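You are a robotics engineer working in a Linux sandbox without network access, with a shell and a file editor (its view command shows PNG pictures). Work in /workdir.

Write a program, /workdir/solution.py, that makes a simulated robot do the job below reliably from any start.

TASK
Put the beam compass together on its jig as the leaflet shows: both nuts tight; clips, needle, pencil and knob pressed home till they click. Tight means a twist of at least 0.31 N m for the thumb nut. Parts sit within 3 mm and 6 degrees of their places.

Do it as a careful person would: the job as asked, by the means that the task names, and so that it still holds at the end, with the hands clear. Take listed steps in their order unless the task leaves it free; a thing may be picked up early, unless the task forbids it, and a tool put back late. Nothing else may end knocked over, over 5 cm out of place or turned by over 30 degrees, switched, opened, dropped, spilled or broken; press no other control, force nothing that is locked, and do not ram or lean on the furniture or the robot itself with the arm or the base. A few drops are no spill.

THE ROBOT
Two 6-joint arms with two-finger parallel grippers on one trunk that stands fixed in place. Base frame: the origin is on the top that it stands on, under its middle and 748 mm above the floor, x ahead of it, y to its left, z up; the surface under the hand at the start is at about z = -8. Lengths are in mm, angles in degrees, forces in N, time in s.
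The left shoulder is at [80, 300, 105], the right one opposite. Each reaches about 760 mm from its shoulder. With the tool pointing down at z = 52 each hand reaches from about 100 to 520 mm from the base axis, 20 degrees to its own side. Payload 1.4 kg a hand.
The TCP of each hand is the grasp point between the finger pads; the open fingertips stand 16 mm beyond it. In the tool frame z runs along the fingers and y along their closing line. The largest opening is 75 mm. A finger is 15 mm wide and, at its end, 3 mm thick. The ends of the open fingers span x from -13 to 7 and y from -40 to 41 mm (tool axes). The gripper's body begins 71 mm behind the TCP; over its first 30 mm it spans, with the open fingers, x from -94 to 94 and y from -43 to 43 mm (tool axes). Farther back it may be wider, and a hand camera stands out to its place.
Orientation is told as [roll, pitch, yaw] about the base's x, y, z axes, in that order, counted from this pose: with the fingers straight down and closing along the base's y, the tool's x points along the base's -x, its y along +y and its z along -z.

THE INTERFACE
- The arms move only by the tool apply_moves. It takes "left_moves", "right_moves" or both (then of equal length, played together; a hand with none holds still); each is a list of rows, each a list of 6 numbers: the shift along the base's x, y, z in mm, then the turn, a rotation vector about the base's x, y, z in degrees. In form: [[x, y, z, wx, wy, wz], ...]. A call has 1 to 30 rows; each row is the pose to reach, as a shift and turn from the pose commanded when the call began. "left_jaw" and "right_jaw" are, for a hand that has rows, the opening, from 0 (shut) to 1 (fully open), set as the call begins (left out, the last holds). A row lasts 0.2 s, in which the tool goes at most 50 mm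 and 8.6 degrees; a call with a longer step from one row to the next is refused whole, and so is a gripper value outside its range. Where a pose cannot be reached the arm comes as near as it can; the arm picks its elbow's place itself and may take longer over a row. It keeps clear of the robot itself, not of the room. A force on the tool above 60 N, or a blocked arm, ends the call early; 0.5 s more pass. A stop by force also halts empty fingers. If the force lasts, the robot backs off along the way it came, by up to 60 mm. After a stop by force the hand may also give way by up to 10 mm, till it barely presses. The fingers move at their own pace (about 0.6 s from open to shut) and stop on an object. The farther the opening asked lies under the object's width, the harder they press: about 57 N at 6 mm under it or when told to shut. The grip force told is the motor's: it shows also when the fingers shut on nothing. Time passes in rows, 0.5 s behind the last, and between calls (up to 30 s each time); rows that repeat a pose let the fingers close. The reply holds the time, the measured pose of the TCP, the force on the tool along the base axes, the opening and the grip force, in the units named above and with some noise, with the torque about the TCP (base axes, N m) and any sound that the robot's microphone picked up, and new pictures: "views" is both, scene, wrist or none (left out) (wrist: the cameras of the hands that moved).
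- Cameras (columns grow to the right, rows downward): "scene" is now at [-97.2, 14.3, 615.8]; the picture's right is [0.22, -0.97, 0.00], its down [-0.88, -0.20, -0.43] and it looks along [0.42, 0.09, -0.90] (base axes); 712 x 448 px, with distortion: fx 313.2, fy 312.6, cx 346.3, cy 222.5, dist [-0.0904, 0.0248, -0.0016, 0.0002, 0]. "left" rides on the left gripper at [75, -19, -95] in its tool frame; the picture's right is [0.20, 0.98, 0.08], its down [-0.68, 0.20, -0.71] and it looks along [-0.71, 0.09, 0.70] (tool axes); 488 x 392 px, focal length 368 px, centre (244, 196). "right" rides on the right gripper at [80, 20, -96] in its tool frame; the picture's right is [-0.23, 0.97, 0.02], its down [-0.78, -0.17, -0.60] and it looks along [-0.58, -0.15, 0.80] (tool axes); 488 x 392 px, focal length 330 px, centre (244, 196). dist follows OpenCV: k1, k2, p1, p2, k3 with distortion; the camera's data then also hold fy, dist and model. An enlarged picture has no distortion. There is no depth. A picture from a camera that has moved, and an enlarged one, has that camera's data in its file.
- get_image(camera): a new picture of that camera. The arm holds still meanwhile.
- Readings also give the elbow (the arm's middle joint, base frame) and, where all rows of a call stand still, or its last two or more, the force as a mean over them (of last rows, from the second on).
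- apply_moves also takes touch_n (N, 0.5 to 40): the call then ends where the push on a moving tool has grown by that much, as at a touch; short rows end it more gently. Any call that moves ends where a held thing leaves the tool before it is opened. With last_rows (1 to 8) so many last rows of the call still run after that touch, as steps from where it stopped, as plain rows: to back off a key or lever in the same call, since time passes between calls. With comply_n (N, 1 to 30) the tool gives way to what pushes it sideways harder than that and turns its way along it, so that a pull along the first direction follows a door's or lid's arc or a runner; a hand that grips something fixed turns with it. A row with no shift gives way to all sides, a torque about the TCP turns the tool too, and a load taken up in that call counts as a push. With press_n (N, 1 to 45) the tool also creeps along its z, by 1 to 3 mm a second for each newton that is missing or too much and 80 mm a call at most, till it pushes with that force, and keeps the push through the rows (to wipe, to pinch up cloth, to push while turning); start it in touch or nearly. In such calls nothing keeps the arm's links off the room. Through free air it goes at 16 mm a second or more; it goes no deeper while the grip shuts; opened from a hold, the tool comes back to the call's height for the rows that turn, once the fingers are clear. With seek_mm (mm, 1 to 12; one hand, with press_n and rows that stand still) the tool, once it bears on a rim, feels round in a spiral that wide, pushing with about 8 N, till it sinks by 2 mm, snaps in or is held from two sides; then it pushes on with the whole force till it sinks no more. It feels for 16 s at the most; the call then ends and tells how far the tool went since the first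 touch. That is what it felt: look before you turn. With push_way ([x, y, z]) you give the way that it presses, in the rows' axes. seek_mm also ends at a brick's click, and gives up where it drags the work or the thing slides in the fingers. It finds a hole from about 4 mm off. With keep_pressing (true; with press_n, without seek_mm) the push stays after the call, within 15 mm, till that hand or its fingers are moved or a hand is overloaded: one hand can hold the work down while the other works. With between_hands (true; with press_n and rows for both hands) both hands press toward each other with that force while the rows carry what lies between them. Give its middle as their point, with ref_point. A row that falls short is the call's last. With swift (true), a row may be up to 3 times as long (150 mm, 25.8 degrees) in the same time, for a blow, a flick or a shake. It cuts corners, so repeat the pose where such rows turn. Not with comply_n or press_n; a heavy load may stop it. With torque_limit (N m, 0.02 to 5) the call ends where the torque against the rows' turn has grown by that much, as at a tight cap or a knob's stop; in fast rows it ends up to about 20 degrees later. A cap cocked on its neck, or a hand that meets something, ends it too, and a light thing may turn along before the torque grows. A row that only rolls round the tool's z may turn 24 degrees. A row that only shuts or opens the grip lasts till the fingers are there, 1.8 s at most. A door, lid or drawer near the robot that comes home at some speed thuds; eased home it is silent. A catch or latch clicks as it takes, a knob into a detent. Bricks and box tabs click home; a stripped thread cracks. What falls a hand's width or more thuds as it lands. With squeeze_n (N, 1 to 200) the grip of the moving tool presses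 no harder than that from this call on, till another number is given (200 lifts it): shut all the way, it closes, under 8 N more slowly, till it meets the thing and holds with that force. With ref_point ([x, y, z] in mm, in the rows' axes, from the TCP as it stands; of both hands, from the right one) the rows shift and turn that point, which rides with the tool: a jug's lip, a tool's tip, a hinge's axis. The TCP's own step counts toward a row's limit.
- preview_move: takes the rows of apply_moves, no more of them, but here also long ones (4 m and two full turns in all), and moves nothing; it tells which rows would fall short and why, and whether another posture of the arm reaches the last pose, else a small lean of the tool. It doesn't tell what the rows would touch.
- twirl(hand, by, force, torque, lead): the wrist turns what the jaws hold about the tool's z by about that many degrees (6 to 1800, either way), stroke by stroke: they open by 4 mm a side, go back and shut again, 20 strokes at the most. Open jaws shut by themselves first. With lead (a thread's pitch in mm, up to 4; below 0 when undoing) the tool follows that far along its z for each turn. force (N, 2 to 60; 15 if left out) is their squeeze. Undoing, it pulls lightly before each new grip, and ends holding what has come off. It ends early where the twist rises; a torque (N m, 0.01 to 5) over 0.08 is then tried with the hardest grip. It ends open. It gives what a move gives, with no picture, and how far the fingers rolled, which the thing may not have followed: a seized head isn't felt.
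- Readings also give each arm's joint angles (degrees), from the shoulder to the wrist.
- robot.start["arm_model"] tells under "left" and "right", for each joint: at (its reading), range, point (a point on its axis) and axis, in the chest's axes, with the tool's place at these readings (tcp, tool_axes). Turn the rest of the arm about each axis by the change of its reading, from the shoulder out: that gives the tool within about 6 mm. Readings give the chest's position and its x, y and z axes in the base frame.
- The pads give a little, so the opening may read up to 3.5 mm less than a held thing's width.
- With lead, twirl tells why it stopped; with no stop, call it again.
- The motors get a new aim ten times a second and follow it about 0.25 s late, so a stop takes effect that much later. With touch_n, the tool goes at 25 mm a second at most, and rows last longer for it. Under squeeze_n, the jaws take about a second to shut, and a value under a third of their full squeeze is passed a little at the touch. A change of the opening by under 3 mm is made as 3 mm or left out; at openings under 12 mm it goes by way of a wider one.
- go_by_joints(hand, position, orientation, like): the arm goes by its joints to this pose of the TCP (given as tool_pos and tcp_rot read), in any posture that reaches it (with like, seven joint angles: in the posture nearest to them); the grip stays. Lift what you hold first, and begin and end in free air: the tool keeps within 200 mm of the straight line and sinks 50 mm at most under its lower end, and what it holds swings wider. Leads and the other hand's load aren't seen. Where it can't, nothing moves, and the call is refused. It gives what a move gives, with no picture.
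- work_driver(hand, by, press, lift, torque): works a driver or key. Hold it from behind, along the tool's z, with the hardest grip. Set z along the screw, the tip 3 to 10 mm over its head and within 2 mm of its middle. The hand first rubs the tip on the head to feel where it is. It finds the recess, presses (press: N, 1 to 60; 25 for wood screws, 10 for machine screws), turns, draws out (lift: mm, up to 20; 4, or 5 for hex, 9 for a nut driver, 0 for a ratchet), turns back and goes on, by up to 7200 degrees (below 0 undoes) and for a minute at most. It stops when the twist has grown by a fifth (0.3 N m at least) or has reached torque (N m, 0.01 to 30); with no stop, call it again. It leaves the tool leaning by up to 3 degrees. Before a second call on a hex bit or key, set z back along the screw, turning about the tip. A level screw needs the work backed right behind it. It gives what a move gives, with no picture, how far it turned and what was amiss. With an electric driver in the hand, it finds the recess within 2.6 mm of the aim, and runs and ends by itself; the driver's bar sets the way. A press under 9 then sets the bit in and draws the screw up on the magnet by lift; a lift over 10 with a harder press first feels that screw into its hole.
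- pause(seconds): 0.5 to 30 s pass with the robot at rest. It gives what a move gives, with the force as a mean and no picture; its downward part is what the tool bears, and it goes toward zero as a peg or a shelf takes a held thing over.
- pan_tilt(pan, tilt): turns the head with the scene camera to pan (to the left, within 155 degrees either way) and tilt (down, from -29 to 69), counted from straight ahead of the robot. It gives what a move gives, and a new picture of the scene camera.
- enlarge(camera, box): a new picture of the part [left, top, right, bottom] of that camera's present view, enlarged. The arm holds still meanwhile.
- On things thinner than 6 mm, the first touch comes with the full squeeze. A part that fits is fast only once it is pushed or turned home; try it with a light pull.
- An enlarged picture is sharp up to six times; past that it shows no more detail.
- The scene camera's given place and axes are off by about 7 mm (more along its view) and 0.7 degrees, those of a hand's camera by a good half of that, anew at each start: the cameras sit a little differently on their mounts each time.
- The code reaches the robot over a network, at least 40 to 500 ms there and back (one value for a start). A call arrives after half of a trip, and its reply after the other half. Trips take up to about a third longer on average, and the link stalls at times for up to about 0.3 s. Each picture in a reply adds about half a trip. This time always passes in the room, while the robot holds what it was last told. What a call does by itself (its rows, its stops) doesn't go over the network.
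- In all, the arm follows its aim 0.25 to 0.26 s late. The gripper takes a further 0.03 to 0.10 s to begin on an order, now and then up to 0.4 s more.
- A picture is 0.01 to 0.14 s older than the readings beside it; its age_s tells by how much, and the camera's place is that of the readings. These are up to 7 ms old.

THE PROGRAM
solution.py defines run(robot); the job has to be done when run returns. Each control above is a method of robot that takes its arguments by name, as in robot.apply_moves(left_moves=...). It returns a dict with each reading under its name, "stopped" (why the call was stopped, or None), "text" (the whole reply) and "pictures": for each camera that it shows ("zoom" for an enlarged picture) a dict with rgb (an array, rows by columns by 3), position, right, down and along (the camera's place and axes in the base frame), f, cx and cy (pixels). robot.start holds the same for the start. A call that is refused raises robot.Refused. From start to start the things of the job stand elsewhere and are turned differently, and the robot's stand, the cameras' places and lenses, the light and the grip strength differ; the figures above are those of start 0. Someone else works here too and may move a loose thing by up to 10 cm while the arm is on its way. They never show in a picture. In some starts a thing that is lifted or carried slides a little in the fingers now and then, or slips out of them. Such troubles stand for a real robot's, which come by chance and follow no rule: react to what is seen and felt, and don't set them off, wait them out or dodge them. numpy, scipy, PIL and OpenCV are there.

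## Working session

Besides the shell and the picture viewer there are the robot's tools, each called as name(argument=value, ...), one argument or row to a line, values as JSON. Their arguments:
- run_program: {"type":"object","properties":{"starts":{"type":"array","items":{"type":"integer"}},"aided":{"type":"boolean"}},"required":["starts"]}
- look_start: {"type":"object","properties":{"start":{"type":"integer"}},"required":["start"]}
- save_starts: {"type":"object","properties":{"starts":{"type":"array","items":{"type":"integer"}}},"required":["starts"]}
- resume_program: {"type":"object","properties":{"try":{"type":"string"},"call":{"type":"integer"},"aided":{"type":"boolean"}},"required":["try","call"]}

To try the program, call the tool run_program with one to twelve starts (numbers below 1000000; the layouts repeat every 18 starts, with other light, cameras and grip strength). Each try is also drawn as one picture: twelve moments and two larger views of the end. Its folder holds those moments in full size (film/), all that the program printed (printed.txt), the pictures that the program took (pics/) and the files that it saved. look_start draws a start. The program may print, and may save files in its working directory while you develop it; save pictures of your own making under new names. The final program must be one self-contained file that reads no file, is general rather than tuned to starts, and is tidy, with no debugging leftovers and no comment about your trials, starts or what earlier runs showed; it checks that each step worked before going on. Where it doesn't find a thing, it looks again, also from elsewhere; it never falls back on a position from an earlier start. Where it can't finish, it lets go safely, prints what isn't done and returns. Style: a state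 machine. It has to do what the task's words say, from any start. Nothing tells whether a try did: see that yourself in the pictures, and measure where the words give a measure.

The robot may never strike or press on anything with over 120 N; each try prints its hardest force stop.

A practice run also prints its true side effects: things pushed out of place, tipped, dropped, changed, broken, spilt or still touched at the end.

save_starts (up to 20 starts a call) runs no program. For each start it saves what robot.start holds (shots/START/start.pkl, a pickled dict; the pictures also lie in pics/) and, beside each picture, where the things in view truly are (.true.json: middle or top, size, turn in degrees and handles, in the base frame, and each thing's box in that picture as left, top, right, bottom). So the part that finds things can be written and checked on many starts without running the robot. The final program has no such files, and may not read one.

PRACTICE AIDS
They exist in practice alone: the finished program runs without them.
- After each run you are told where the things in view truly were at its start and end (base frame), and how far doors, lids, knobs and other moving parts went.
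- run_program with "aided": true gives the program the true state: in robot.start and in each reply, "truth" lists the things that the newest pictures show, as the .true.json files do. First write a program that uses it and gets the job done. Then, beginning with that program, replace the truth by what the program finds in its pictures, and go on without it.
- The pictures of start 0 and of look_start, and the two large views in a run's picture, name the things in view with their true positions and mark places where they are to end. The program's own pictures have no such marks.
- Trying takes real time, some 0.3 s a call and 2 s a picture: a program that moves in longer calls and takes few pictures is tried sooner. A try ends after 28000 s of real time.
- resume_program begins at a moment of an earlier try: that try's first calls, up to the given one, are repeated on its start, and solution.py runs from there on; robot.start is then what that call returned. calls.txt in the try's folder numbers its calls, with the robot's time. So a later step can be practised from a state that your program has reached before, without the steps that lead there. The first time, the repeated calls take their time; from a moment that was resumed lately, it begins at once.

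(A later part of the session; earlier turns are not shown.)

```bash
cd /workdir && cat src/i_assembly.py src/g_arms.py
```

```text
# --------------------------------------------------------------------------- the assembly

@dataclass
class Step:
    """A part goes down onto its seat on the base.

    depth: how far above the seat it first may touch. entry: how far it then sinks without force.
    play: the misses along x and y, and about x, y and z, that still let it enter.
    """
    part: str
    base: str
    seat: tuple
    depth: float
    entry: float
    play: tuple
    fastening: str = "place"

    @property
    def presser(self):
        return HANDS[self.base == "pencil head" or self.seat[0] > 0]

    @property
    def rest(self):
        return self.depth - self.entry

    @property
    def lift(self):
        return max(self.depth + 9, 17)


HEADS = ("needle head", "pencil head")
STEPS = [
    Step("needle head", "jig", (-75, 0, 56.2), 7, 7, (0.3, 0.3, 2, 2, 0.8)),
    Step("pencil head", "jig", (75, 0, 56.2), 7, 7, (0.3, 0.3, 2, 2, 0.8)),
    Step("beam", "jig", (0, 0, 77.7), 33.5, 33.5, (1.5, 0.2, 2, 0.8, 0.12)),
    Step("pad 1", "needle head", (0, 0, 37.5), 17.5, 17.5, (0.5, 0.22, 2, 2, 1)),
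    Step("pad 2", "pencil head", (0, 0, 37.5), 17.5, 17.5, (0.5, 0.22, 2, 2, 1)),
    Step("nut 1", "needle head", (0, 0, 45.5), 9.5, 2, (0.5, 0.5, 2, 2, 90), "screw"),
    Step("nut 2", "pencil head", (0, 0, 45.5), 9.5, 2, (0.5, 0.5, 2, 2, 90), "screw"),
    Step("clip 1", "beam", (-112, 0, 1.55), 10.2, 8, (0.35, 0.4, 2, 2, 1.2), "press"),
    Step("clip 2", "beam", (112, 0, 1.55), 10.2, 8, (0.35, 0.4, 2, 2, 1.2), "press"),
    Step("needle", "needle head", (0, -30.1, -31.3), 52.8, 50, (0.8, 0.8, 1.5, 1.5, 90), "press"),
    Step("pencil", "pencil head", (0, -30.1, -31.3), 52.8, 50, (0.8, 0.8, 1.5, 1.5, 90), "press"),
    Step("knob", "needle", (0, 0, 96.7), 11.9, 9, (0.5, 0.5, 2, 2, 90), "press"),
]


class Assembly:
    """Knows where each part belongs, and looks how far it is from there."""

    def __init__(self, things, belief, eyes):
        self.things, self.belief, self.eyes, self.jig = things, belief, eyes, things["jig"]

    def seat(self, step):
        """Where the step's part belongs, by where its base is now."""
        belief, base, jig = self.belief, self.things[step.base], self.belief.pose(self.jig)
        mouth = nearest_twin(base.kind, belief.pose(base), jig, belief.scale)
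        mouth = mouth @ frame((step.seat + Z * step.depth) * belief.scale)
        pose = moved(mouth, turn=turn_onto(mouth[:3, 2], jig[:3, 2])) @ frame(-Z * step.depth * belief.scale)
        if step.part == "beam":
            first, second = (carry(inverse(pose) @ belief.pose(self.things[name]), 50 * Z * belief.scale)
                             for name in HEADS)
            pose = pose @ frame(Y * (first + second) / 2, turn_onto(X, (second - first) * (1, 1, 0)))
        return pose

    def offset(self, step):
        """Shift and turn of the step's part from its seat, in the seat's axes."""
        part, seat = self.things[step.part], self.seat(step)
        pose = nearest_twin(part.kind, self.belief.pose(part), seat, self.belief.scale)
        return step_between(frame(), inverse(seat) @ pose)

    def height(self, step):
        return self.offset(step)[2]

    def entered(self, step):
        offset = self.offset(step)
        return length(offset[:2]) < 3.5 and -5 < offset[2] < step.depth * self.belief.scale and length(offset[3:]) < 12

    def seated(self, step, slack=1):
        offset = self.offset(step) / slack
        return length(offset[:3]) < 2.5 and length(offset[3:]) < 5.5

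    def tipped(self):
        """Looks whether the compass has tipped forward onto its points, which takes the nuts along."""
        shifts = []
        for step in (each for each in STEPS if each.fastening == "screw"):
            self.expect(step)
            self.belief.loosen(self.things[step.part], spread((0, 5, 1), (6, 0, 0)))
            self.watch(step, "scene")
            shifts.append(self.offset(step) @ (0, -1, 0, 1, 0, 0))
            self.expect(step)
        return np.mean(shifts) > 4.5

    def nose(self, step):
        """The middle of the part's underside."""
        return carry(self.seat(step), self.offset(step)[:3])

    def tool_for(self, step, height):
        """The tool pose that holds the step's part so high above its seat."""
        part, seat = self.things[step.part], self.seat(step) @ frame(Z * height)
        pose = nearest_twin(part.kind, self.belief.pose(part), seat, self.belief.scale)
        return seat @ inverse(pose) @ self.belief.pose(part.carrier)

    def expect(self, step, height=0):
        """Supposes that the part sits so high above its seat."""
        part, pose = self.things[step.part], self.seat(step) @ frame(Z * height)
        doubt = spread((0.5, 0.5, 1), min(2, 60 / part.kind.shape.radius))
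        self.belief.put(part, inverse(self.belief.pose(self.jig)) @ pose, doubt, self.jig)

    def unsettle(self):
        """Allows for what a touch does to the jig and the parts that sit loosely on it."""
        self.belief.loosen(self.jig, spread((0.2, 0.2, 0), (0, 0, 0.07)))
        for thing in self.belief.located():
            if thing.carrier is self.jig:
                self.belief.stir(thing, (0.25, 0.25, 0.05), min(0.7, 25 / thing.kind.shape.radius))

    def watch(self, step, *cameras):
        """Looks at the step's part together with what it goes onto. Tells of the part what Eyes.observe does."""
        part = self.things[step.part]
        points = np.vstack([self.eyes.corners(part), carry(self.seat(step), circle(20, step.depth - 15))])
        names = dict.fromkeys(["jig", *(HEADS if step.part == "beam" else ()), step.base, step.part])
        things = [self.things[name] for name in names]
        verdicts = [self.eyes.look(camera, things, points, 12)[-1] for camera in cameras]
        return max((verdict for verdict in verdicts if verdict is not None), default=None)


# --------------------------------------------------------------------------- moving

JOINT_SIGNS = {"left": np.array([-1, 1, 1, 1, 1, 1]), "right": np.array([1, 1, 1, 1, -1, -1])}
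JOINT_ZEROS = np.array([0, -0.12, 90, 90, 90, 0])
FRICTION_LAG = np.array([0.48, 0.35, 0.35, 0.7, 0.6, 0.65])
LAG_PER_LOAD = np.array([0, 0.122, 0.122, 0.2, 1.05, 0])
SLOWNESS = np.array([0, 0, 0, 0.6, 0.7, 0.7])
SHORT_PULSE_GAIN = np.array([0.3, 0.35, 0.5, 0.3, 0.25, 0.35])
LONG_PULSE_GAIN = np.array([0.8, 1, 1, 0.85, 0.72, 0.8])
STIFFNESS = np.array([1.35, 1.35, 1.35, 0.15, 0.15, 0.15])
PARKED = {"left": np.array([15.0, -15, -20, -12, 0, 0]), "right": np.array([-15.0, -15, -20, -12, 0, 0])}
MOST_ROWS = 30
MOST_WINDUP = 24.5  # degrees; a joint that trails its command by much more counts as blocked


class Trouble(Exception):
    """A step cannot go on as planned."""


class Stopped(Trouble):
    """The robot ended a move early."""


class Missing(Trouble):
    """A thing is not where it was believed to be."""

    def __init__(self, thing):
        super().__init__(thing)
        self.thing = thing

    def __str__(self):
        return f"the {self.thing.name} is not where it should be"


class Unreachable(Missing):
    """A thing cannot be moved on from where it is believed to be."""

    def __str__(self):
        return f"no hand can bring the {self.thing.name} to its place"


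class Link:
    """The robot's controls and its latest readings."""

    def __init__(self, robot):
        self.robot, self.reading, self.clicked = robot, robot.start, False

    def call(self, name, **arguments):
        try:
            reply = getattr(self.robot, name)(**arguments)
        except self.robot.Refused as refusal:
            raise Trouble(f"{name} was refused: {refusal}") from refusal
        if "left_tool_pos" in reply:
            self.reading = reply
        self.clicked |= bool(re.search("heard.*(snap|click)", reply["text"]))
        return reply

    def tool(self, hand):
        roll, pitch, yaw = self.reading[f"{hand}_tcp_rot"]
        axes = rotation(Z * yaw) @ rotation(Y * pitch) @ rotation(X * roll) @ FINGERS_DOWN
        return frame(self.reading[f"{hand}_tool_pos"], axes)

    def joints(self, hand):
        """The joint readings, made finer by the reading of the tool's place."""
        joints = (np.delete(self.reading[f"{hand}_joint angles"], 2) - JOINT_ZEROS) * JOINT_SIGNS[hand]
        frames = link_frames(hand, joints)
        slopes, miss = joint_slopes(frames, frames[6, :3, 3])[:3], (self.tool(hand) - frames[6])[:3, 3]
        return joints + slopes.T @ np.linalg.solve(slopes @ slopes.T + 9 * np.eye(3), miss)

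    def opening(self, hand):
        return self.reading[f"{hand}_opening"]

    def force(self, hand):
        return np.array(self.reading[f"{hand}_wrist_force"])

    def moment(self, hand):
        return np.array(self.reading[f"{hand}_moment"])


def finger_probes():
    """Balls (x, y, z, radius) over the finger on the side of +y, with the jaws shut."""
    sections = np.array([(*xs, *ys, z) for xs, ys, z in FINGER_SECTIONS])
    balls = []
    for z in (15.8, 13, 9, 4, -2, -9, -17, -26, -36, -47, -59, -70):
        x0, x1, y0, y1 = (np.interp(z, sections[:, 4], column) for column in sections.T[:4])
        xs = np.linspace(x0, x1, 2 + int((x1 - x0) / (6 - z / 10)))
        balls += [(x, y, z, (16 - z) / 20) for x in xs for y in (y0, y1)]
    return np.array(balls)


class Room:
    """Tells how far an arm and its load keep from everything else."""

    FINGER = finger_probes()
    GRIPPER = [(x, y, -88, 22) for x in (-79, -53, -27, -1) for y in (-28, 0, 28)] + [(-44, 0, -130, 42)]
    GRIPPER += [(-89, y, z, 10) for y in (-39, 0, 39) for z in (-75, -95, -115)]

    def __init__(self, belief, eyes, jig):
        self.belief, self.eyes, self.jig = belief, eyes, jig
        self.fixtures = [(MAST, frame(), 1)] + [(PEDESTAL, frame(foot), 1) for foot in ARM_FOOT.values()]

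    def table(self):
        return self.belief.pose(self.jig) if self.jig.located else frame()

    def obstacles(self, hand, ignored=(), with_arm=True):
        things = [(shape, self.belief.pose(thing), self.belief.size(thing))
                  for thing in self.belief.located() if (hand is None or thing.carrier != hand) and thing not in ignored
                  for shape in (thing.kind.shape, thing.kind.fittings) if shape]
        other_arm = [(shape, pose, 1) for other in HANDS if other != hand for shape, pose in self.eyes.body(other)]
        return things + self.fixtures + (other_arm if with_arm else [])

    def hand_probes(self, hand, opening):
        camera = carry(self.eyes.mount[hand], -14 * Z)
        bracket = [(*(camera * (share, share, 1)), radius) for share, radius in ((0.3, 20), (0.6, 22), (1, 30))]
        finger = self.FINGER + np.multiply.outer(opening, [(0, 0.5, 0, 0)])
        body = np.zeros(finger.shape[:-2] + (1, 1)) + (self.GRIPPER + bracket)
        return np.concatenate([finger, finger * (1, -1, 1, 1), body], axis=-2)

    def load_probes(self, thing, pose):
        points = carry(pose, thinned(thing.kind.shape.points, 120) * self.belief.scale)
        return np.c_[points, np.zeros(len(points))]

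    def distances(self, points, obstacles, reach):
        """Distance of each point from the table and the obstacles; exact up to its reach."""
        nearest, reach = carry(inverse(self.table()), points)[:, 2], np.float32(reach)
        low, high = points.min(axis=0), points.max(axis=0)
        for shape, pose, size in obstacles:
            middle = carry(pose, shape.middle * size)
            if length(middle - np.clip(middle, low, high)) < shape.radius * size + reach.max():
                local = np.float32(carry(inverse(pose), points) / size)
                outside = np.maximum.reduce([*(np.abs(local - shape.middle) - (shape.high - shape.low) / 2).T])
                near = np.flatnonzero(outside * size < reach)
                for solid in shape.solids if len(near) else ():
                    nearest[near] = np.minimum(nearest[near], solid.distance(local[near]) * size)
        return nearest

    def gaps(self, hand, joints, probes, obstacles, widest):
        """The narrowest gap at each row of joint angles; exact up to the widest that matters."""
        frames, points, radii = self.belief.frames(hand, np.atleast_2d(joints)), [], []
        for link, balls in {6: probes, **ARM_PROBES}.items():
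            points.append(balls[..., :3] @ frames[:, link, :3, :3].transpose(0, 2, 1) + frames[:, link, None, :3, 3])
            radii.append(np.broadcast_to(balls[..., 3], points[-1].shape[:2]))
        points, radii = np.hstack(points).reshape(-1, 3), np.hstack(radii).ravel()
        return (self.distances(points, obstacles, radii + widest) - radii).reshape(len(frames), -1).min(axis=1)

    def sight(self, hand, joints, points, obstacles):
        """How far, up to 15 mm, the camera's line of sight to a point keeps clear at each row of joint angles."""
        cameras = (self.belief.frames(hand, np.atleast_2d(joints))[:, 6] @ self.eyes.mount[hand])[:, :3, 3]
        lines = np.linspace(points, cameras, 24)[5:]
        return np.minimum(self.distances(lines.reshape(-1, 3), obstacles, 15).reshape(len(lines), -1).min(axis=0), 15)


class Arm:
    """Moves one arm to true poses, leading each joint by the lag that its friction causes."""

    def __init__(self, hand, link, belief, room):
        self.hand, self.link, self.belief, self.room = hand, link, belief, room
        self.told, self.ways = link.tool(hand), np.zeros(6)
        self.lags = {way: FRICTION_LAG.copy() for way in (-1, 1)}
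        belief.read_joints(hand, link.joints(hand))

    @property
    def joints(self):
        return self.belief.links[self.hand]

    @property
    def motors(self):
        return self.belief.joints[self.hand]

    @property
    def pose(self):
        return self.belief.pose(self.hand)

    @property
    def opening(self):
        return self.link.opening(self.hand)

    def held(self):
        return [thing for thing in self.belief.located() if thing.carrier == self.hand]

    def call(self, name, **arguments):
        reply = self.link.call(name, **arguments)
        self.belief.read_joints(self.hand, self.link.joints(self.hand))
        return reply

    def relax(self):
        """Tells the arm to stay where it is, which ends every push and makes its commanded pose known."""
        reading, told = self.link.reading, self.link.tool(self.hand)
        try:
            self.call("go_by_joints", hand=self.hand, position=reading[f"{self.hand}_tool_pos"],
                      orientation=reading[f"{self.hand}_tcp_rot"], like=reading[f"{self.hand}_joint angles"])
        except Trouble:
            if length(self.link.force(self.hand)) > 12:
                return
        self.told = told

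    def rows(self, poses):
        """Poses as rows that count from the commanded pose, their turns running on beyond half a circle."""
        rows = [np.zeros(6)]
        for pose in poses:
            row = step_between(self.told, pose)
            beyond = row - np.r_[0, 0, 0, 360 * unit(row[3:])]
            rows.append(min(row, beyond, key=lambda each: length(each - rows[-1])))
        return {f"{self.hand}_moves": np.array(rows[1:]).tolist()}

    def play(self, commands, opening=None, **options):
        """Commands these joint angles, one row each."""
        if opening is not None:
            options[f"{self.hand}_jaw"] = float(np.clip(opening / WIDEST_OPENING, 0, 1))
        poses = tool_pose(self.hand, np.clip(commands, *JOINT_RANGE.T))
        for part in np.array_split(poses, math.ceil(len(poses) / MOST_ROWS)):
            steps = [step_between(*pair) for pair in zip([self.told, *part], part)]
            swift = any(length(step[:3]) > 48 or length(step[3:]) > 8.2 for step in steps)
            reply = self.call("apply_moves", **self.rows(part), swift=swift, **options)
            self.told = part[-1]
            if reply["stopped"] or "short" in reply["text"]:
                self.relax()
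                raise Stopped(f"the {self.hand} arm did not get there: {reply['stopped'] or 'out of reach'}")
        return reply

    def reaches(self, *tools):
        """Whether the robot itself finds up to three tool poses clear of its body and its other arm."""
        goals = np.clip(self.belief.joints_to_reach(self.hand, np.array(tools))[0], *JOINT_RANGE.T)
        poses = tool_pose(self.hand, np.vstack([np.linspace(self.motors, self.raised(goals[0], 80), 7), goals]))
        return not re.search(r"short: row [\d, ]*(8|9|10)", self.link.call("preview_move", **self.rows(poses))["text"])

    def lead(self, motors, share=1):
        """How far a command runs ahead of the motors to make up for this share of their friction, which grows with load."""
        loaded = LAG_PER_LOAD * joint_loads(self.hand, motors)
        return share * self.ways * (np.where(self.ways > 0, self.lags[1], self.lags[-1]) + np.abs(loaded)) - 0.28 * loaded

    def resting(self, steps=0):
        """A command that leaves the motors at rest so far from where they are, at the end of their slack."""
        return self.motors + steps + self.lead(self.motors, 0.3)

    def set_jaw(self, opening, **options):
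        self.play([self.resting()] * 3, opening, **options)

    def follow(self, waypoints, pace, opening=None, free=True, **options):
        """Goes through these joint angles at a pace in mm per row."""
        corners = np.vstack([self.joints, waypoints])
        fine = np.vstack([np.linspace(a, b, 9)[1:] for a, b in zip(corners, corners[1:])])
        fine = np.vstack([corners[:1], fine])
        poses = tool_pose(self.hand, fine)
        shifts, turns = np.linalg.norm([step_between(*pair).reshape(2, 3) for pair in zip(poses, poses[1:])], axis=2).T
        spans = np.maximum(shifts, 4.8 * np.maximum(turns, np.abs(np.diff(fine, axis=0)).max(axis=1)))
        way = np.r_[0, np.cumsum(spans + 1e-6)]
        shares = np.linspace(0, 1, math.ceil(1.2 * way[-1] / pace) + 1)[1:]
        shares -= 0.2 * np.sin(2 * np.pi * shares) / (2 * np.pi)
        path = np.array([np.interp(shares * way[-1], way, column) for column in fine.T]).T
        commands, reached, idle, dwell = [], self.joints, np.full(6, np.inf), 4 if pace > 12 else 2
        for joints in [*path, *[path[-1]] * (dwell + 1)]:
            step = np.where(np.abs(joints - reached) > np.where(idle, 0.15, 0.03), joints - reached, 0)
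            self.ways, reached, idle = np.where(step, np.sign(step), self.ways), reached + step, np.where(step, 0, idle + 1)
            motors = np.where(idle < np.inf, reached + self.ways * BACKLASH, self.motors)
            commands.append(motors + self.lead(motors, np.where(idle > dwell, 0.3, 1)) + np.clip(SLOWNESS * step, -1, 1))
        self.play(commands, opening, **options)
        if free:
            self.learn(0.6 * (idle <= dwell + 2) * (reached - self.joints) * self.ways)

    def slide(self, goal, pace=5, **options):
        """Moves the tool along a straight line."""
        count = 1 + int(length(step_between(self.pose, goal)) / 12)
        poses = np.array([blend(self.pose, goal, k / count) for k in range(1, count + 1)])
        joints = np.clip(self.belief.joints_to_reach(self.hand, poses)[0], *(JOINT_RANGE + (1, -1)).T)
        self.follow(joints, pace, **options)

    def circle(self, goal, radius):
        """Leads the command once round a pose, which pulls a caught tool gently to all sides."""
        poses = np.array([*(moved(goal, shift) for shift in circle(radius, 0, sides=10)), goal])
        self.play(self.belief.joints_to_reach(self.hand, poses)[0])

    def raised(self, joints, height):
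        """Joint angles with the wrist higher and nearer to the shoulder, the tool turned as little as may be."""
        pose = tool_pose(self.hand, joints)
        outward = (link_frames(self.hand, joints)[3, :3, 3] - ARM_FOOT[self.hand]) * (1, 1, 0)
        inward = np.clip((length(outward) - 280) / 200, 0, 1) * max(height - 50, 0)
        return np.clip(joints_for(self.hand, moved(pose, Z * height - unit(outward) * inward))[0],
                       *(JOINT_RANGE + (3, -3)).T)

    def gaps(self, joints, opening):
        """The narrowest gap, up to 30 mm, that the arm and its load have at each row of joint angles."""
        probes = [self.room.hand_probes(self.hand, max(self.opening, opening or 0))]
        probes = np.vstack(probes + [self.room.load_probes(thing, thing.pose) for thing in self.held()])
        return self.room.gaps(self.hand, joints, probes, self.room.obstacles(self.hand), 30)

    def travel(self, goal, opening=None):
        """Goes to joint angles through free air, drawing back and rising as far as is needed."""
        ends, routes = self.gaps([self.joints, goal], opening), []
        back = np.clip(self.belief.joints_to_reach(self.hand, self.pose @ frame(-45 * Z))[0], *(JOINT_RANGE + (1, -1)).T)
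        for first, height in itertools.product((self.joints, back), (0, 40, 80, 130, 190, 260)):
            corners = [self.joints, first, *(self.raised(end, height) for end in (first, goal) if height), goal]
            path = np.vstack([np.linspace(a, b, 3 + int(np.abs(b - a).max() / 3)) for a, b in zip(corners, corners[1:])])
            places = tool_pose(self.hand, path)[:, :3, 3]
            wanted = [gap - 1 + 0.3 * np.linalg.norm((places - end) * (1, 1, 0.1), axis=1)
                      for gap, end in zip(ends, places[[0, -1]])]
            gaps = self.gaps(path, opening)
            routes.append((max((np.minimum(np.minimum(*wanted), 25) - gaps).max(), 0), gaps.min(), corners[1:]))
            if routes[-1][0] == 0:
                break
        _, narrowest, corners = min(routes, key=lambda route: route[0])
        if narrowest < min(ends[0] - 2, max(ends[1] - 2, -2), 4):
            raise Trouble(f"the {self.hand} arm has no free way")
        self.follow(corners, 33, opening)

    def nudge(self, steps):
        """Turns the joints by small steps, with pulses just beyond their friction."""
        before, moving, short = self.motors, steps != 0, np.abs(steps) < 0.3
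        self.ways = np.where(moving, np.sign(steps), self.ways)
        gain, rest = np.where(short, SHORT_PULSE_GAIN, LONG_PULSE_GAIN), self.resting(steps)
        extra = np.minimum(np.abs(steps) * (1 / gain - 1), np.where(short, 1.2, 0.2))
        pulse = np.where(moving, before + steps + self.lead(before) + self.ways * extra, rest)
        self.play([pulse] + [np.where(short, rest, pulse)] * (0 if short.all() else 3) + [rest])
        self.learn(moving * (before + steps - self.motors) * self.ways * np.where(short, 1.2, 0.7))

    def learn(self, shortfall):
        for way, lags in self.lags.items():
            lags += (self.ways == way) * np.clip(shortfall, -0.5, 0.5)
            np.clip(lags, FRICTION_LAG - 0.4, FRICTION_LAG + 0.9, out=lags)

    def correct(self, miss, point, tolerance):
        """Takes away a small shift and turn of a point on the tool, sparing the joints that cannot step so finely."""
        slopes = joint_slopes(self.belief.frames(self.hand, self.joints), point)
        slopes, miss, choices = np.linalg.solve(tolerance, slopes), np.linalg.solve(tolerance, miss), []
        scatter = np.sum(slopes ** 2, axis=0) * np.array([0.12, 0.12, 0.14, 0.05, 0.05, 0.08]) ** 2
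        for used in list(itertools.product((0, 1), repeat=6))[1:]:
            steps = np.linalg.solve((slopes * used).T @ (slopes * used) + 0.02 * np.eye(6), (slopes * used).T @ miss)
            choices.append((np.sum((slopes @ steps - miss) ** 2) + scatter @ used, steps))
        steps = min(choices, key=lambda each: each[0])[1]
        if np.abs(steps).max() > 2.5:
            self.follow([self.joints + steps], 4)
        else:
            self.nudge(0.85 * steps)

    def lowering(self, point):
        """How a point on the tool moves, for each mm that it sinks, when the shoulder alone lowers it."""
        slopes = joint_slopes(self.belief.frames(self.hand, self.joints), point)[:, 1]
        return slopes / -slopes[2]

    def dip(self, point, depth, pace=2):
        """Lowers or lifts a point with the shoulder alone, so that the other joints keep their aim."""
        self.follow([self.joints + np.eye(6)[1] * length(self.lowering(point)[3:]) * depth], pace, free=depth < 0)

    def windup(self, joints):
        """How far beyond its place each joint is told to go, per newton with which the fingertips push each way."""
        frames = self.belief.frames(self.hand, joints)
        return np.degrees(joint_slopes(frames, carry(frames[6], 10 * Z))[:3]) / 1000 / STIFFNESS

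    def wound(self, joints, force):
        """The command that pushes with a force, which is slanted where the wrist cannot be wound up so far."""
        windup = self.windup(joints)
        wrist = force @ windup[:, 3:5]
        slant = np.linalg.lstsq(windup[:2, 3:5].T, np.clip(wrist, -MOST_WINDUP, MOST_WINDUP) - wrist, rcond=0.1)[0]
        return joints + np.clip((force + np.r_[np.clip(slant, -15, 15), 0]) @ windup, -MOST_WINDUP, MOST_WINDUP)

    def can_push(self, tool, standoff, force):
        """Whether the robot lets the tool come to a pose and push down there with this force."""
        wound, back = self.wound(self.belief.joints_to_reach(self.hand, tool)[0], -force * Z), tool @ frame(-Z * standoff)
        return self.reaches(moved(back, 45 * Z), back, self.belief.frames(self.hand, wound)[6])

    def push(self, joints, force):
        """Winds the joints up, or back, until the tool pushes with this force."""
        start, goal = joints_for(self.hand, self.told)[0], self.wound(joints, force)
        ramp = np.linspace(start, goal, 2 + int(np.abs(goal - start).max() / 2.5))
        self.play([*ramp[1:], goal, goal])
```

```bash
cd /workdir && cat src/c_parts.py src/d_vision.py
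```

```text
# --------------------------------------------------------------------------- the kit, in mm at its nominal size

UPRIGHT = (0, 0, 0)


def with_mirror(axis, *solids):
    return [*solids, *(solid.mirrored(axis) for solid in solids)]


def slab(xs, ys, zs, paint):
    """A board with eased upper edges."""
    return Solid([rectangle(xs, ys, zs[0]), rectangle(xs, ys, zs[1] - 0.85),
                  rectangle(xs - 0.85, (ys[0] + 0.85, ys[1] - 0.85), zs[1])], paint, rounded=True)


def jig_shape():
    solids = [slab(149.8, (-69.7, 39.5), (6.2, 21.8), "walnut")]
    solids += with_mirror(X, Solid([rectangle((130.7, 143.1), 9.9, 21.8), rectangle((130.7, 143.1), 9.9, 84),
                                    rectangle((135, 143.1), 9.9, 88)], "pine"))
    for x, paint in ((-75, "blue"), (75, "orange")):
        rim = (56.2, 63.2)
        solids += [box((x - 17.9, x + 17.9), 17.9, (21.8, 56.2), "pine"),
                   box((x - 17.9, x - 12.42), 12.42, rim, paint), box((x + 12.42, x + 17.9), 12.42, rim, paint),
                   *with_mirror(Y, box((x - 17.9, x + 17.9), (12.42, 17.9), rim, paint))]
    return Shape(solids, spacing=1.2)


def head_shape(paint):
    def prong_ring(radius, z):
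        angles = np.linspace(math.asin(3.28 / radius), math.pi - math.asin(3.28 / radius), 9)
        return np.c_[radius * np.cos(angles), radius * np.sin(angles), np.full(9, z)]

    prong = Solid([prong_ring(8.9, 21.5), prong_ring(8.9, 52.8), prong_ring(7.85, 55)], paint)
    return Shape([box(12, 12, (0, 21.5), paint), *with_mirror(Y, prong), box(5.9, (-25, -12), (9.4, 21.5), paint),
                  turned([(8.92, 3.2), (8.92, 21.5)], paint, (0, -30.1))],
                 [(circle(4.7, 21.5, (0, -30.1)), Z)], spacing=1)


def beam_shape():
    return Shape([box(130, 3, (0, 11.75), "steel"), box(104.5, 3, (11.75, 16), "steel"),
                  *with_mirror(X, box((119.45, 130), 3, (11.75, 16), "steel"))], spacing=0.8, most_per_edge=160)


def pad_shape():
    return Shape([box(9.16, 2.95, (0, 8), "brass"), *with_mirror(X, box((9.16, 16), 7.05, (0, 8), "brass"))],
                 spacing=0.7)


def nut_shape():
    return Shape([turned([(16, 0), (16, 14)], "black", sides=32)],
                 [(circle(9.33, 14, sides=32), Z), (circle(9.33, 0, sides=32), -Z)], spacing=0.8)


def clip_shape():
    leg = Solid([rectangle(7, (4.46, 8), 0), rectangle(7, (3.26, 8), 1.2), rectangle(7, (3.26, 8), 10.2)], "red")
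    return Shape([box(6.8, 7.8, (10.2, 20), "red"), *with_mirror(Y, leg)], spacing=0.7)


def needle_shape():
    return Shape([turned([(0.2, 0), (3.4, 16), (3.4, 52.8)], "mirror"), turned([(6, 52.8), (6, 96.7)], "steel"),
                  turned([(3.35, 96.7), (3.35, 108.6)], "steel")], spacing=1)


def pencil_shape():
    return Shape([turned([(0.2, 0), (3.34, 18.8), (3.34, 52.8)], "purple"), turned([(6, 52.8), (6, 95.7)], "brass"),
                  turned([(3.35, 95.7), (3.35, 119)], "purple")], spacing=1)


def knob_shape():
    return Shape([turned([(9, 0), (9, 12.9)], "brown"),
                  turned([(8.8, 12.9), (12, 16.1), (12, 24.2), (10, 27.8), (0.5, 29.5)], "brown", rounded=True)],
                 [(circle(4.7, 0), -Z)], spacing=0.8)


@dataclass(eq=False)
class Kind:
    """What is known of a sort of thing.

    rests: (turn, span) for each way in which it can lie, the span being the yaw after which it looks the same.
    grips: (point, closing axis, width, reach): the fingertips end so far beyond the point that they pinch.
        Those that close along z hold least well.
    twins: turns about its middle that leave it looking the same; a round thing also may spin about its z.
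    stands: the turns in which it may be set down.
    crown: the piece that still shows when it stands in a holder.
    fittings: what stands on a board, drawn generously where its place varies.
    flat: its grips are on flat faces. stubby: it is about as long as wide, so that the jaws may close on it askew.
    """
    shape: Shape
    rests: list
    grips: list = field(default_factory=list)
    twins: list = field(default_factory=list)
    stands: tuple = (UPRIGHT,)
    crown: Shape = None
    fittings: Shape = None
    round: bool = False
    flat: bool = False
    stubby: bool = False
    scaled: bool = True

    def leanings(self):
        """The rests, and each of them propped up on one side."""
        tilt, rests = min(18, 450 / self.shape.radius), list(self.rests)
        for turn, span in self.rests:
            axes = {1: [X], 180: [X, Y], 360: [X, Y, -X, -Y]}[span] if self.grips else []
            rests += [(rotation_vector(rotation(axis * tilt) @ rotation(turn)), 360) for axis in axes]
        return rests

    def resting(self, turn, yaw, spot, size):
        """The pose in which the thing, so turned, has its middle over the spot and its lowest point at that height."""
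        axes = rotation(Z * yaw) @ rotation(turn)
        offset = axes @ self.shape.middle * (1, 1, 0) + Z * (self.shape.corners @ axes[2]).min()
        return frame(np.asarray(spot) - offset * size, axes)


def twins_of(kind, scale):
    middle = frame(kind.shape.middle * scale)
    turns = [frame(turn=Z * spin) @ frame(turn=turn)
             for turn in (UPRIGHT, *kind.twins) for spin in (range(0, 360, 15) if kind.round else (0,))]
    return np.array([middle @ turn @ inverse(middle) for turn in turns])


def nearest_twin(kind, pose, reference, scale):
    """Of the poses that look the same as this one, the one that is turned most like the reference."""
    middle, twins = frame(kind.shape.middle * scale), []
    for turn in (UPRIGHT, *kind.twins):
        twin = pose @ middle @ frame(turn=turn) @ inverse(middle)
        seen = twin[:3, :3].T @ reference[:3, :3]
        spin = math.degrees(math.atan2(seen[1, 0] - seen[0, 1], seen[0, 0] + seen[1, 1]))
        twins.append(twin @ frame(turn=Z * spin * kind.round))
    return max(twins, key=lambda twin: np.sum(twin[:3, :3] * reference[:3, :3]))


def head_kind(paint):
    grips = [((0, 0, 42), rotation(Z * yaw) @ Y, 17.8, 12) for yaw in range(-60, 61, 15)]
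    grips += [((0, 0, 42), X, 16.6, 12), ((0, 0, 15), X, 24, 6)]
    rests = [(UPRIGHT, 360), ((0, 90, 0), 360), ((0, -90, 0), 360), ((-92, 0, 0), 360), ((140, 0, 0), 360)]
    return Kind(head_shape(paint), rests, grips)


def pin_kind(shape):
    return Kind(shape, [(UPRIGHT, 1), ((90, 0, 0), 360)], [((0, 0, 80), Y, 12, 10)], stands=((90, 0, 0),),
                crown=Shape(shape.solids[1:], spacing=1), round=True)


def beam_board_kind():
    holders = [turned([(10.8, 8), (10.8, 64)], "pine", (x, -117.1)) for x in (-47.3, 3.2)]
    cradles = with_mirror(Y, box((36, 62), (75, 102), (8, 17), "pine"), box((36, 45), (75, 102), (17, 26), "pine"),
                          box((53, 62), (75, 102), (17, 26), "pine"))
    return Kind(Shape([slab(75, (-142.5, 142.5), (1, 8), "pine"), *holders], spacing=1.5), [(UPRIGHT, 360)],
                fittings=Shape(holders + cradles, spacing=20))


def head_board_kind(across, along):
    pad_rests = with_mirror(X, box((across / 2 - 11, across / 2 + 12), 11, (8, 16), "pine"))
    return Kind(Shape([slab(across, (-along, along), (1, 8), "pine")]), [(UPRIGHT, 180)],
                fittings=Shape(pad_rests, spacing=20))


JIG = Kind(jig_shape(), [(UPRIGHT, 360)])
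BEAM_BOARD, HEAD_BOARD = beam_board_kind(), head_board_kind(75, 107)
LEAFLET = Kind(Shape([box(210, 148.5, (-3, 0), "paper")], spacing=5), [((60, 0, 0), 360)], scaled=False)
NEEDLE_HEAD, PENCIL_HEAD = head_kind("blue"), head_kind("orange")
BEAM = Kind(beam_shape(), [(UPRIGHT, 180), ((90, 0, 0), 360)],
            [((x, 0, 9), Y, 6, 6.5) for x in range(-54, 55, 18)]
            + [((x, 0, 8), Z, 16, 2) for x in (-80, -65, -35, 35, 65, 80)], [(0, 0, 180)], flat=True)
PAD = Kind(pad_shape(), [(UPRIGHT, 180), ((90, 0, 0), 180)], [((0, 0, 4.5), X, 32, 3.5)],
           [(0, 0, 180), (0, 180, 0), (180, 0, 0)], flat=True)
NUT = Kind(nut_shape(), [(UPRIGHT, 1), ((30, 0, 0), 360), ((90, 0, 0), 180)], [((0, 0, 8), Y, 32, 5.5)],
           [(180, 0, 0)], round=True)
CLIP = Kind(clip_shape(), [((0, 90, 0), 360), ((90, 0, 0), 360), (UPRIGHT, 180), ((180, 0, 0), 180)],
            [((0, 0, 13), Y, 16, 4), ((0, 0, 14), X, 14, 3), ((0, 0, 10), Z, 20, 5)], [(0, 0, 180)],
            (UPRIGHT, (0, 90, 0)), flat=True, stubby=True)
NEEDLE, PENCIL = pin_kind(needle_shape()), pin_kind(pencil_shape())
KNOB = Kind(knob_shape(), [((84, 0, 0), 360), (UPRIGHT, 1), ((180, 0, 0), 1)], [((0, 0, 20), Y, 24, 7)],
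            stands=(UPRIGHT, (84, 0, 0)), round=True, stubby=True)


# --------------------------------------------------------------------------- the robot's own body

FINGER_SECTIONS = (((-84, 6.3), (4.6, 28.6), -71), ((-54.75, 6.2), (2.57, 18.9), -39.5),
                   ((-29.5, 5.9), (0.61, 7.53), -11.55), ((-6.15, 5.84), (-0.2, 2.98), 14.5),
                   ((-4.6, 5), (0.5, 2.2), 15.8))
FINGERTIP, WIDEST_OPENING = 16.0, 75.0


def finger_solids(opening, side):
    rings = [(np.array(rectangle(*section)) + Y * opening / 2) * (1, side, 1) for section in FINGER_SECTIONS]
    return [Solid(pair, "black", rounded=True) for pair in zip(rings, rings[1:])]


FINGERS = {side: Shape(finger_solids(0, side), spacing=20) for side in (-1, 1)}
CAMERA_BODY = Shape([box(17, 17, (-30, -1), "black")], spacing=20)
ARM_BODY = {
    1: Shape([box(40, 40, (-30, 300), "paper")], spacing=50),
    2: Shape([box((-30, 275), 38, (15, 95), "paper")], spacing=50),
    3: Shape([box((-35, 70), 35, (-105, 30), "black"), box((70, 103), 28, (-100, -46), "black")], spacing=50),
    6: Shape([box((-94, 14), 43, (-101, -71), "black"), turned([(33, -185), (33, -101)], "black", (-44, 0))],
             spacing=50),
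}
ARM_PROBES = {2: np.array([(x, 0, 60, 48) for x in (60, 120, 180, 245)]),
              3: np.array([(20, 0, -65, 58), (82, 0, -72, 33)])}
MAST = Shape([turned([(55, -20), (55, 20)], "black", (20, 0)), box((-60, 48), 28, (0, 130), "black"),
              box((-220, 5), 28, (130, 700), "black")], spacing=100)
PEDESTAL = Shape([turned([(48, -125), (48, 43)], "black"), box(38, 102, (-125, -93), "black")], spacing=100)


# --------------------------------------------------------------------------- finding shapes in pictures

PAINTS = {  # ranges of hue, saturation and brightness
    "red": ((-14, 10), (0.30, 1), (40, 999)),
    "orange": ((12, 32), (0.37, 1), (50, 999)),
    "blue": ((-142, -115), (0.18, 1), (15, 999)),
    "purple": ((-108, -75), (0.09, 0.3), (40, 999)),
    "brass": ((27, 50), (0.25, 0.55), (40, 999)),
    "brown": ((3, 26), (0.14, 0.36), (40, 150)),
    "walnut": ((8, 29), (0.18, 0.38), (50, 170)),
    "pine": ((20, 42), (0.10, 0.3), (90, 999)),
    "steel": ((-180, 180), (0, 0.07), (75, 999)),
    "mirror": ((-180, 180), (0, 0.3), (40, 999)),
    "black": ((-180, 180), (0, 0.1), (0, 58)),
    "paper": ((-180, 180), (0, 0.08), (140, 999)),
}
OPPONENT = np.float32([[0.33, 0.33, 0.33], [1, -1, 0], [-0.4, -0.4, 0.8]])
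CHROMA = np.float32([[1, -0.5, -0.5], [0, 0.866, -0.866], [1, 1, 1]])
DIRECTIONS = 8


def hue_saturation_brightness(rgb):
    a, b, total = cv2.split(cv2.transform(rgb, CHROMA))
    return np.degrees(np.arctan2(b, a)), cv2.magnitude(a, b) / (total + 12), np.maximum.reduce(cv2.split(rgb))


def likeness(colours, paint, glossy):
    """From 0 to 1: how well hue, saturation and brightness suit a paint, which gloss may wash out."""
    ranges, result = np.float32(PAINTS[paint]), 1
    if glossy:
        ranges = ranges * np.float32([[1, 1], [0.5, 1.2], [0.4, 1.5]]) + np.float32([[-14, 5 + 7 * (paint == "brown")], [0, 0.02], [0, 0]])
    for value, (low, high), ramp in zip(colours, ranges, (7, 0.06, 25)):
        result = result * np.clip(1 - np.maximum(low - value, value - high) / ramp, 0, 1)
    return result


class Picture:
    """A picture without distortion, balanced to the camera's white."""

    def __init__(self, camera, data, white, mount):
        self.camera, self.rgb, self.white = camera, data["rgb"], np.float32(white)
        self.mount, self.glossy = mount, camera in HANDS
        self.focal, self.centre = data["f"], np.array([data["cx"], data["cy"]]) - 0.5
        self.size = np.array(self.rgb.shape[1::-1])

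    def project(self, points):
        return points[..., :2] / np.maximum(points[..., 2:], 1) * self.focal + self.centre

    def slopes(self, points, directions, origin):
        """How far points move along directions in the picture as their shape shifts, and turns about the origin."""
        shift = np.c_[directions, -np.sum(directions * points[:, :2], axis=1) / points[:, 2]]
        shift *= self.focal / points[:, 2:]
        return np.c_[shift, np.radians(np.cross(points - origin, shift))]

    @lru_cache(maxsize=6)
    def blurred(self, step):
        return cv2.GaussianBlur(cv2.transform(np.float32(self.rgb), np.diag(1 / self.white)), (0, 0), 0.55 * step)

    @lru_cache(maxsize=2)
    def cues(self, step, paints):
        """Reduced maps, from 0 to 100: edges of each direction, then likeness to each paint, then unlikeness."""
        small = cv2.resize(self.blurred(step), None, fx=1 / step, fy=1 / step, interpolation=cv2.INTER_LINEAR)
        image = cv2.transform(small, OPPONENT)
        across, down = cv2.Sobel(image, -1, 1, 0) / 4, cv2.Sobel(image, -1, 0, 1) / 4
        xx, xy, yy = (cv2.transform(a * b, np.ones((1, 3))) / (image[..., 0] + 30) ** 2
                      for a, b in ((across, across), (across, down), (down, down)))
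        maps = []
        for angle in np.arange(DIRECTIONS) * math.pi / DIRECTIONS:
            cos, sin = math.cos(angle), math.sin(angle)
            energy = np.maximum(3 * (cos * cos * xx + 2 * cos * sin * xy + sin * sin * yy) - 2 * (xx + yy), 0)
            maps.append(energy / (energy + 0.15 ** 2))
        colours = hue_saturation_brightness(small)
        alike = [likeness(colours, paint, self.glossy) for paint in paints]
        return np.uint8(np.array(maps + alike + [1 - each for each in alike]) * 100)


class Outline:
    """The edge points of a shape that a picture should show, with their outward normals in the picture."""

    def __init__(self, picture, shape, pose, screens, most):
        index, contour = shape.edges_facing(inverse(pose)[:3, 3])
        points = carry(pose, shape.points[index])
        inside = np.all(np.abs(picture.project(points) - picture.size / 2) < picture.size / 2 - 4, axis=1)
        inside = np.flatnonzero(inside & (points[:, 2] > 25))
        lengths = np.linalg.norm(np.cross(shape.tangents[index[inside]] @ pose[:3, :3].T, unit(points[inside])), axis=1)
        evenly = inside[np.diff(np.round(np.cumsum(lengths)), prepend=0) > 0]
        chosen = tried = thinned(evenly, 2 * most)
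        chosen = chosen[~shape.hides(inverse(pose)[:3, 3], shape.points[index[chosen]])]
        unscreened = len(chosen)
        for screen, seen_from, grown in screens:
            chosen = chosen[~screen.hides(seen_from[:3, 3], carry(seen_from, points[chosen]), grown)]
        self.share = len(inside) / max(len(index), 1) * len(chosen) / max(unscreened, 1)
        self.extent = len(chosen) * len(evenly) / max(len(tried), 1) * shape.spacing
        chosen = thinned(chosen, most)
        index, self.contour, self.points = index[chosen], contour[chosen], points[chosen]
        self.pixels, self.paints = picture.project(self.points), shape.paints[index]
        along, outward = (picture.project(self.points + 0.1 * way @ pose[:3, :3].T) - self.pixels
                          for way in (shape.tangents[index], shape.face_a[index] + shape.face_b[index]))
        self.normals = unit(along[:, ::-1] * (-1, 1))
        self.normals[np.sum(self.normals * outward, axis=1) < 0] *= -1

    def __len__(self):
        return len(self.points)

    def steps_across(self, picture, reach):
        """Offsets and weights of the colour steps across each edge, and how well the colour inside each suits."""
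        step = max(1.0, round(reach / 5) / 2)
        offsets = np.arange(-math.ceil(reach / step) - 3, math.ceil(reach / step) + 4) * step
        line = self.pixels[:, None] + offsets[:, None] * self.normals[:, None]
        aside = 1.5 * step * (self.normals[:, ::-1] * (1, -1))[:, None]
        rows = [cv2.remap(picture.blurred(step), np.float32(line + k * aside), None, cv2.INTER_LINEAR,
                          borderMode=cv2.BORDER_REPLICATE) for k in (-1, 0, 1)]
        mean = sum(rows) / 3
        colours, suits = np.array(hue_saturation_brightness(mean)), np.zeros(mean.shape[:2])
        for paint in set(self.paints):
            suits[self.paints == paint] = likeness(colours[:, self.paints == paint], paint, picture.glossy)
        profile = cv2.transform(mean, OPPONENT)
        change = np.linalg.norm(profile[:, 3:-1] - profile[:, 1:-3], axis=2)
        sideways = np.linalg.norm(cv2.transform(rows[2] - rows[0], OPPONENT), axis=2)[:, 3:-3] / 1.5
        before, here, after = change[:, :-2], change[:, 1:-1], change[:, 2:]
        exact = np.clip((before - after) / np.minimum(2 * (before - 2 * here + after), -1e-6), -0.5, 0.5)
        energy = np.maximum(here ** 2 - 2 * sideways ** 2, 0) / (profile[:, 3:-3, 0] + 30) ** 2
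        weights = ((here > before) & (here >= after)) * energy / (energy + 0.08 ** 2)
        return offsets[3:-3] + step * exact, weights, suits[:, :-6]


@dataclass
class Sighting:
    """A shape's pose before the camera, what the picture tells about it, and how well it bears it out."""
    pose: np.ndarray
    information: np.ndarray
    pull: np.ndarray
    edges: float
    bare_edges: float
    ends: float
    colour: float
    share: float
    surprise: float

    @property
    def score(self):
        """Under glare the colours fail, and only a very good fit of the bare edges counts."""
        glared = 0.65 * self.bare_edges * min(self.colour / 0.35, 1)
        return max(self.edges * (0.6 + 0.4 * self.colour), glared) - 0.003 * self.surprise


def grain(picture, shape, pose):
    """The size, in pixels, of the cells in which a shape is searched."""
    millimetres = np.clip(shape.radius / 14, 1.1, 2.5 if shape.radius < 200 else 5)
    return max(1.5, round(2 * millimetres * picture.focal / max(carry(pose, shape.middle)[2], shape.radius, 60)) / 2)


def slid(picture, pose, doubt, anchor, pixel):
    """The likeliest pose, given the doubt about it, that puts the anchor point on the pixel."""
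    for _ in range(2):
        point = carry(pose, anchor)
        slopes = picture.slopes(np.array([point, point]), np.eye(2), pose[:3, 3])
        step = doubt @ slopes.T @ np.linalg.solve(slopes @ doubt @ slopes.T, pixel - picture.project(point))
        pose = moved(pose, step[:3], step[3:])
    return pose


def search(picture, shape, poses, doubt, reach, screens=(), taken=()):
    """Slides each pose over the picture, by up to reach pixels, avoiding taken areas. Gives (score, pose), best first."""
    step = grain(picture, shape, poses[0])
    cells, paints = math.ceil(reach / step), sorted(set(shape.paints))
    maps = picture.cues(step, tuple(paints)).copy()
    for layer, area in itertools.product(maps, taken):
        cv2.fillConvexPoly(layer, cv2.convexHull(np.int32(area / step)), 20)
    maps = np.pad(maps, ((0, 0), (cells + 3,) * 2, (cells + 3,) * 2), constant_values=20)
    windows = np.lib.stride_tricks.sliding_window_view(maps, (2 * cells + 1,) * 2, axis=(1, 2))

    def mean_of(layer, pixels):
        column, row = np.int32((pixels + 0.5) / step + 3).T
        return windows[layer, row, column].sum(axis=0, dtype=np.uint16) / np.float32(100 * max(len(row), 1))

    found = []
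    for pose in poses:
        outline = Outline(picture, shape, pose, screens, 100)
        if len(outline) < 12:
            continue
        direction = np.int32(np.round(np.arctan2(*outline.normals.T[::-1]) / math.pi * DIRECTIONS)) % DIRECTIONS
        rim = thinned(np.flatnonzero(outline.contour), 40)
        layer, offset = DIRECTIONS + np.searchsorted(paints, outline.paints[rim]), 1.3 * step * outline.normals[rim]
        scores = (0.6 * mean_of(direction, outline.pixels) + 0.28 * mean_of(layer, outline.pixels[rim] - offset)
                  + 0.12 * mean_of(layer + len(paints), outline.pixels[rim] + offset))
        _, best, _, cell = cv2.minMaxLoc(scores)
        anchor = outline.points.mean(axis=0)
        pixel = picture.project(anchor) + (np.array(cell) - cells) * step
        found.append((best, slid(picture, pose, doubt, carry(inverse(pose), anchor), pixel)))
    return sorted(found, key=lambda each: -each[0])


def backing(weights):
    """How well each edge point is borne out by the colour steps near it; about 1 for a clear step."""
    return weights.sum(axis=1) / (weights.sum(axis=1) + 0.25) / 0.8


def fit(picture, shape, pose, expected, doubt, screens=()):
    """Draws the shape's edges onto the picture's, starting at pose and held by the doubt about the expected pose."""
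    stiffness = np.linalg.inv(doubt)
    widest = 2.2 * grain(picture, shape, pose)
    for reach in np.geomspace(max(widest, 4), max(widest / 8, 2.5), 4):
        outline = Outline(picture, shape, pose, screens, 250)
        if len(outline) < 12:
            return None
        offsets, strengths, suits = outline.steps_across(picture, reach)
        mirrors = np.isin(outline.paints, ("steel", "brass", "pine"))[:, None]
        weights = strengths * (1 - np.where(mirrors, 0.4, 0.8) * (1 - suits))
        per_mm = picture.focal / outline.points[:, 2].mean()
        trust = np.where(outline.contour, 1, 0.5)
        trust *= min(outline.extent * per_mm / 8, len(outline), 40) / trust.sum()
        # The seventh unknown is how much fatter the thing looks than its model.
        slopes = np.c_[picture.slopes(outline.points, outline.normals, pose[:3, 3]), outline.contour]
        prior = np.pad(stiffness, (0, 1))
        prior[6, 6] = 1 / (0.2 + 0.04 * per_mm) ** 2
        noise, step, astray = 0.5 ** 2 + (0.08 * per_mm) ** 2, np.zeros(7), np.r_[step_between(expected, pose), 0]
        for width in np.geomspace(reach / 2, max(reach / 6, 0.7), 6):
            near = np.exp(-0.5 * ((offsets - (slopes @ step)[:, None]) / width) ** 2)
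            aim = np.average(offsets, axis=1, weights=weights * near + 1e-12)
            weighed = slopes.T * backing(weights * near) * trust / max(noise, width ** 2 / 2)
            step = np.linalg.solve(weighed @ slopes + prior, weighed @ aim - prior @ astray)
        pose = moved(pose, step[:3], step[3:6])
    joint = weighed @ slopes
    information = joint[:6, :6] - np.outer(joint[:6, 6], joint[6, :6]) / (joint[6, 6] + prior[6, 6])
    astray = step_between(expected, pose)
    colour = suits[np.arange(len(outline)), np.abs(offsets - (slopes @ step)[:, None]).argmin(axis=1)]
    endwise = (outline.normals @ np.linalg.eigh(outline.normals.T @ outline.normals)[1][:, 0]) ** 2 + 1e-6
    edges, bare_edges, ends, colour = (np.average(values, weights=trust * share) for values, share in (
        (backing(weights * near), 1), (backing(strengths * near), 1), (backing(weights * near), endwise), (colour, 1)))
    return Sighting(pose, information, stiffness @ astray, edges, bare_edges, ends, colour, outline.share,
                    astray @ stiffness @ astray)


def track(picture, shape, expected, doubt, screens):
    """The best sighting of a shape near its expected pose, or None where too little of it is in view."""
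    outline = Outline(picture, shape, expected, screens, 60)
    if len(outline) < 12:
        return None
    anchor, step = outline.points.mean(axis=0), grain(picture, shape, expected)
    shift = picture.slopes(np.array([anchor, anchor]), np.eye(2), expected[:3, 3])
    reach = 3.5 * math.sqrt(np.linalg.eigvalsh(shift @ doubt @ shift.T)[-1])
    rest = doubt - doubt @ shift.T @ np.linalg.solve(shift @ doubt @ shift.T, shift @ doubt)
    slopes = picture.slopes(outline.points, outline.normals, expected[:3, 3])
    warps = np.sqrt(np.abs(np.linalg.eigvals(rest @ slopes.T @ slopes / len(slopes))))
    starts = [expected]
    if reach > 1.5 * step or warps.max() > 0.5 * step:
        count = int(min(np.prod(1 + 2.5 * warps / step), 60))
        draws = np.random.default_rng(0).multivariate_normal(np.zeros(6), 1.5 * rest, count, check_valid="ignore")
        poses = [expected] + [moved(expected, draw[:3], draw[3:]) for draw in draws]
        starts += [pose for _, pose in search(picture, shape, poses, doubt, min(reach, 40 * step), screens)[:2]]
    sightings = [fit(picture, shape, start, expected, doubt, screens) for start in starts]
    return max(filter(None, sightings), key=lambda each: each.score, default=None)
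```

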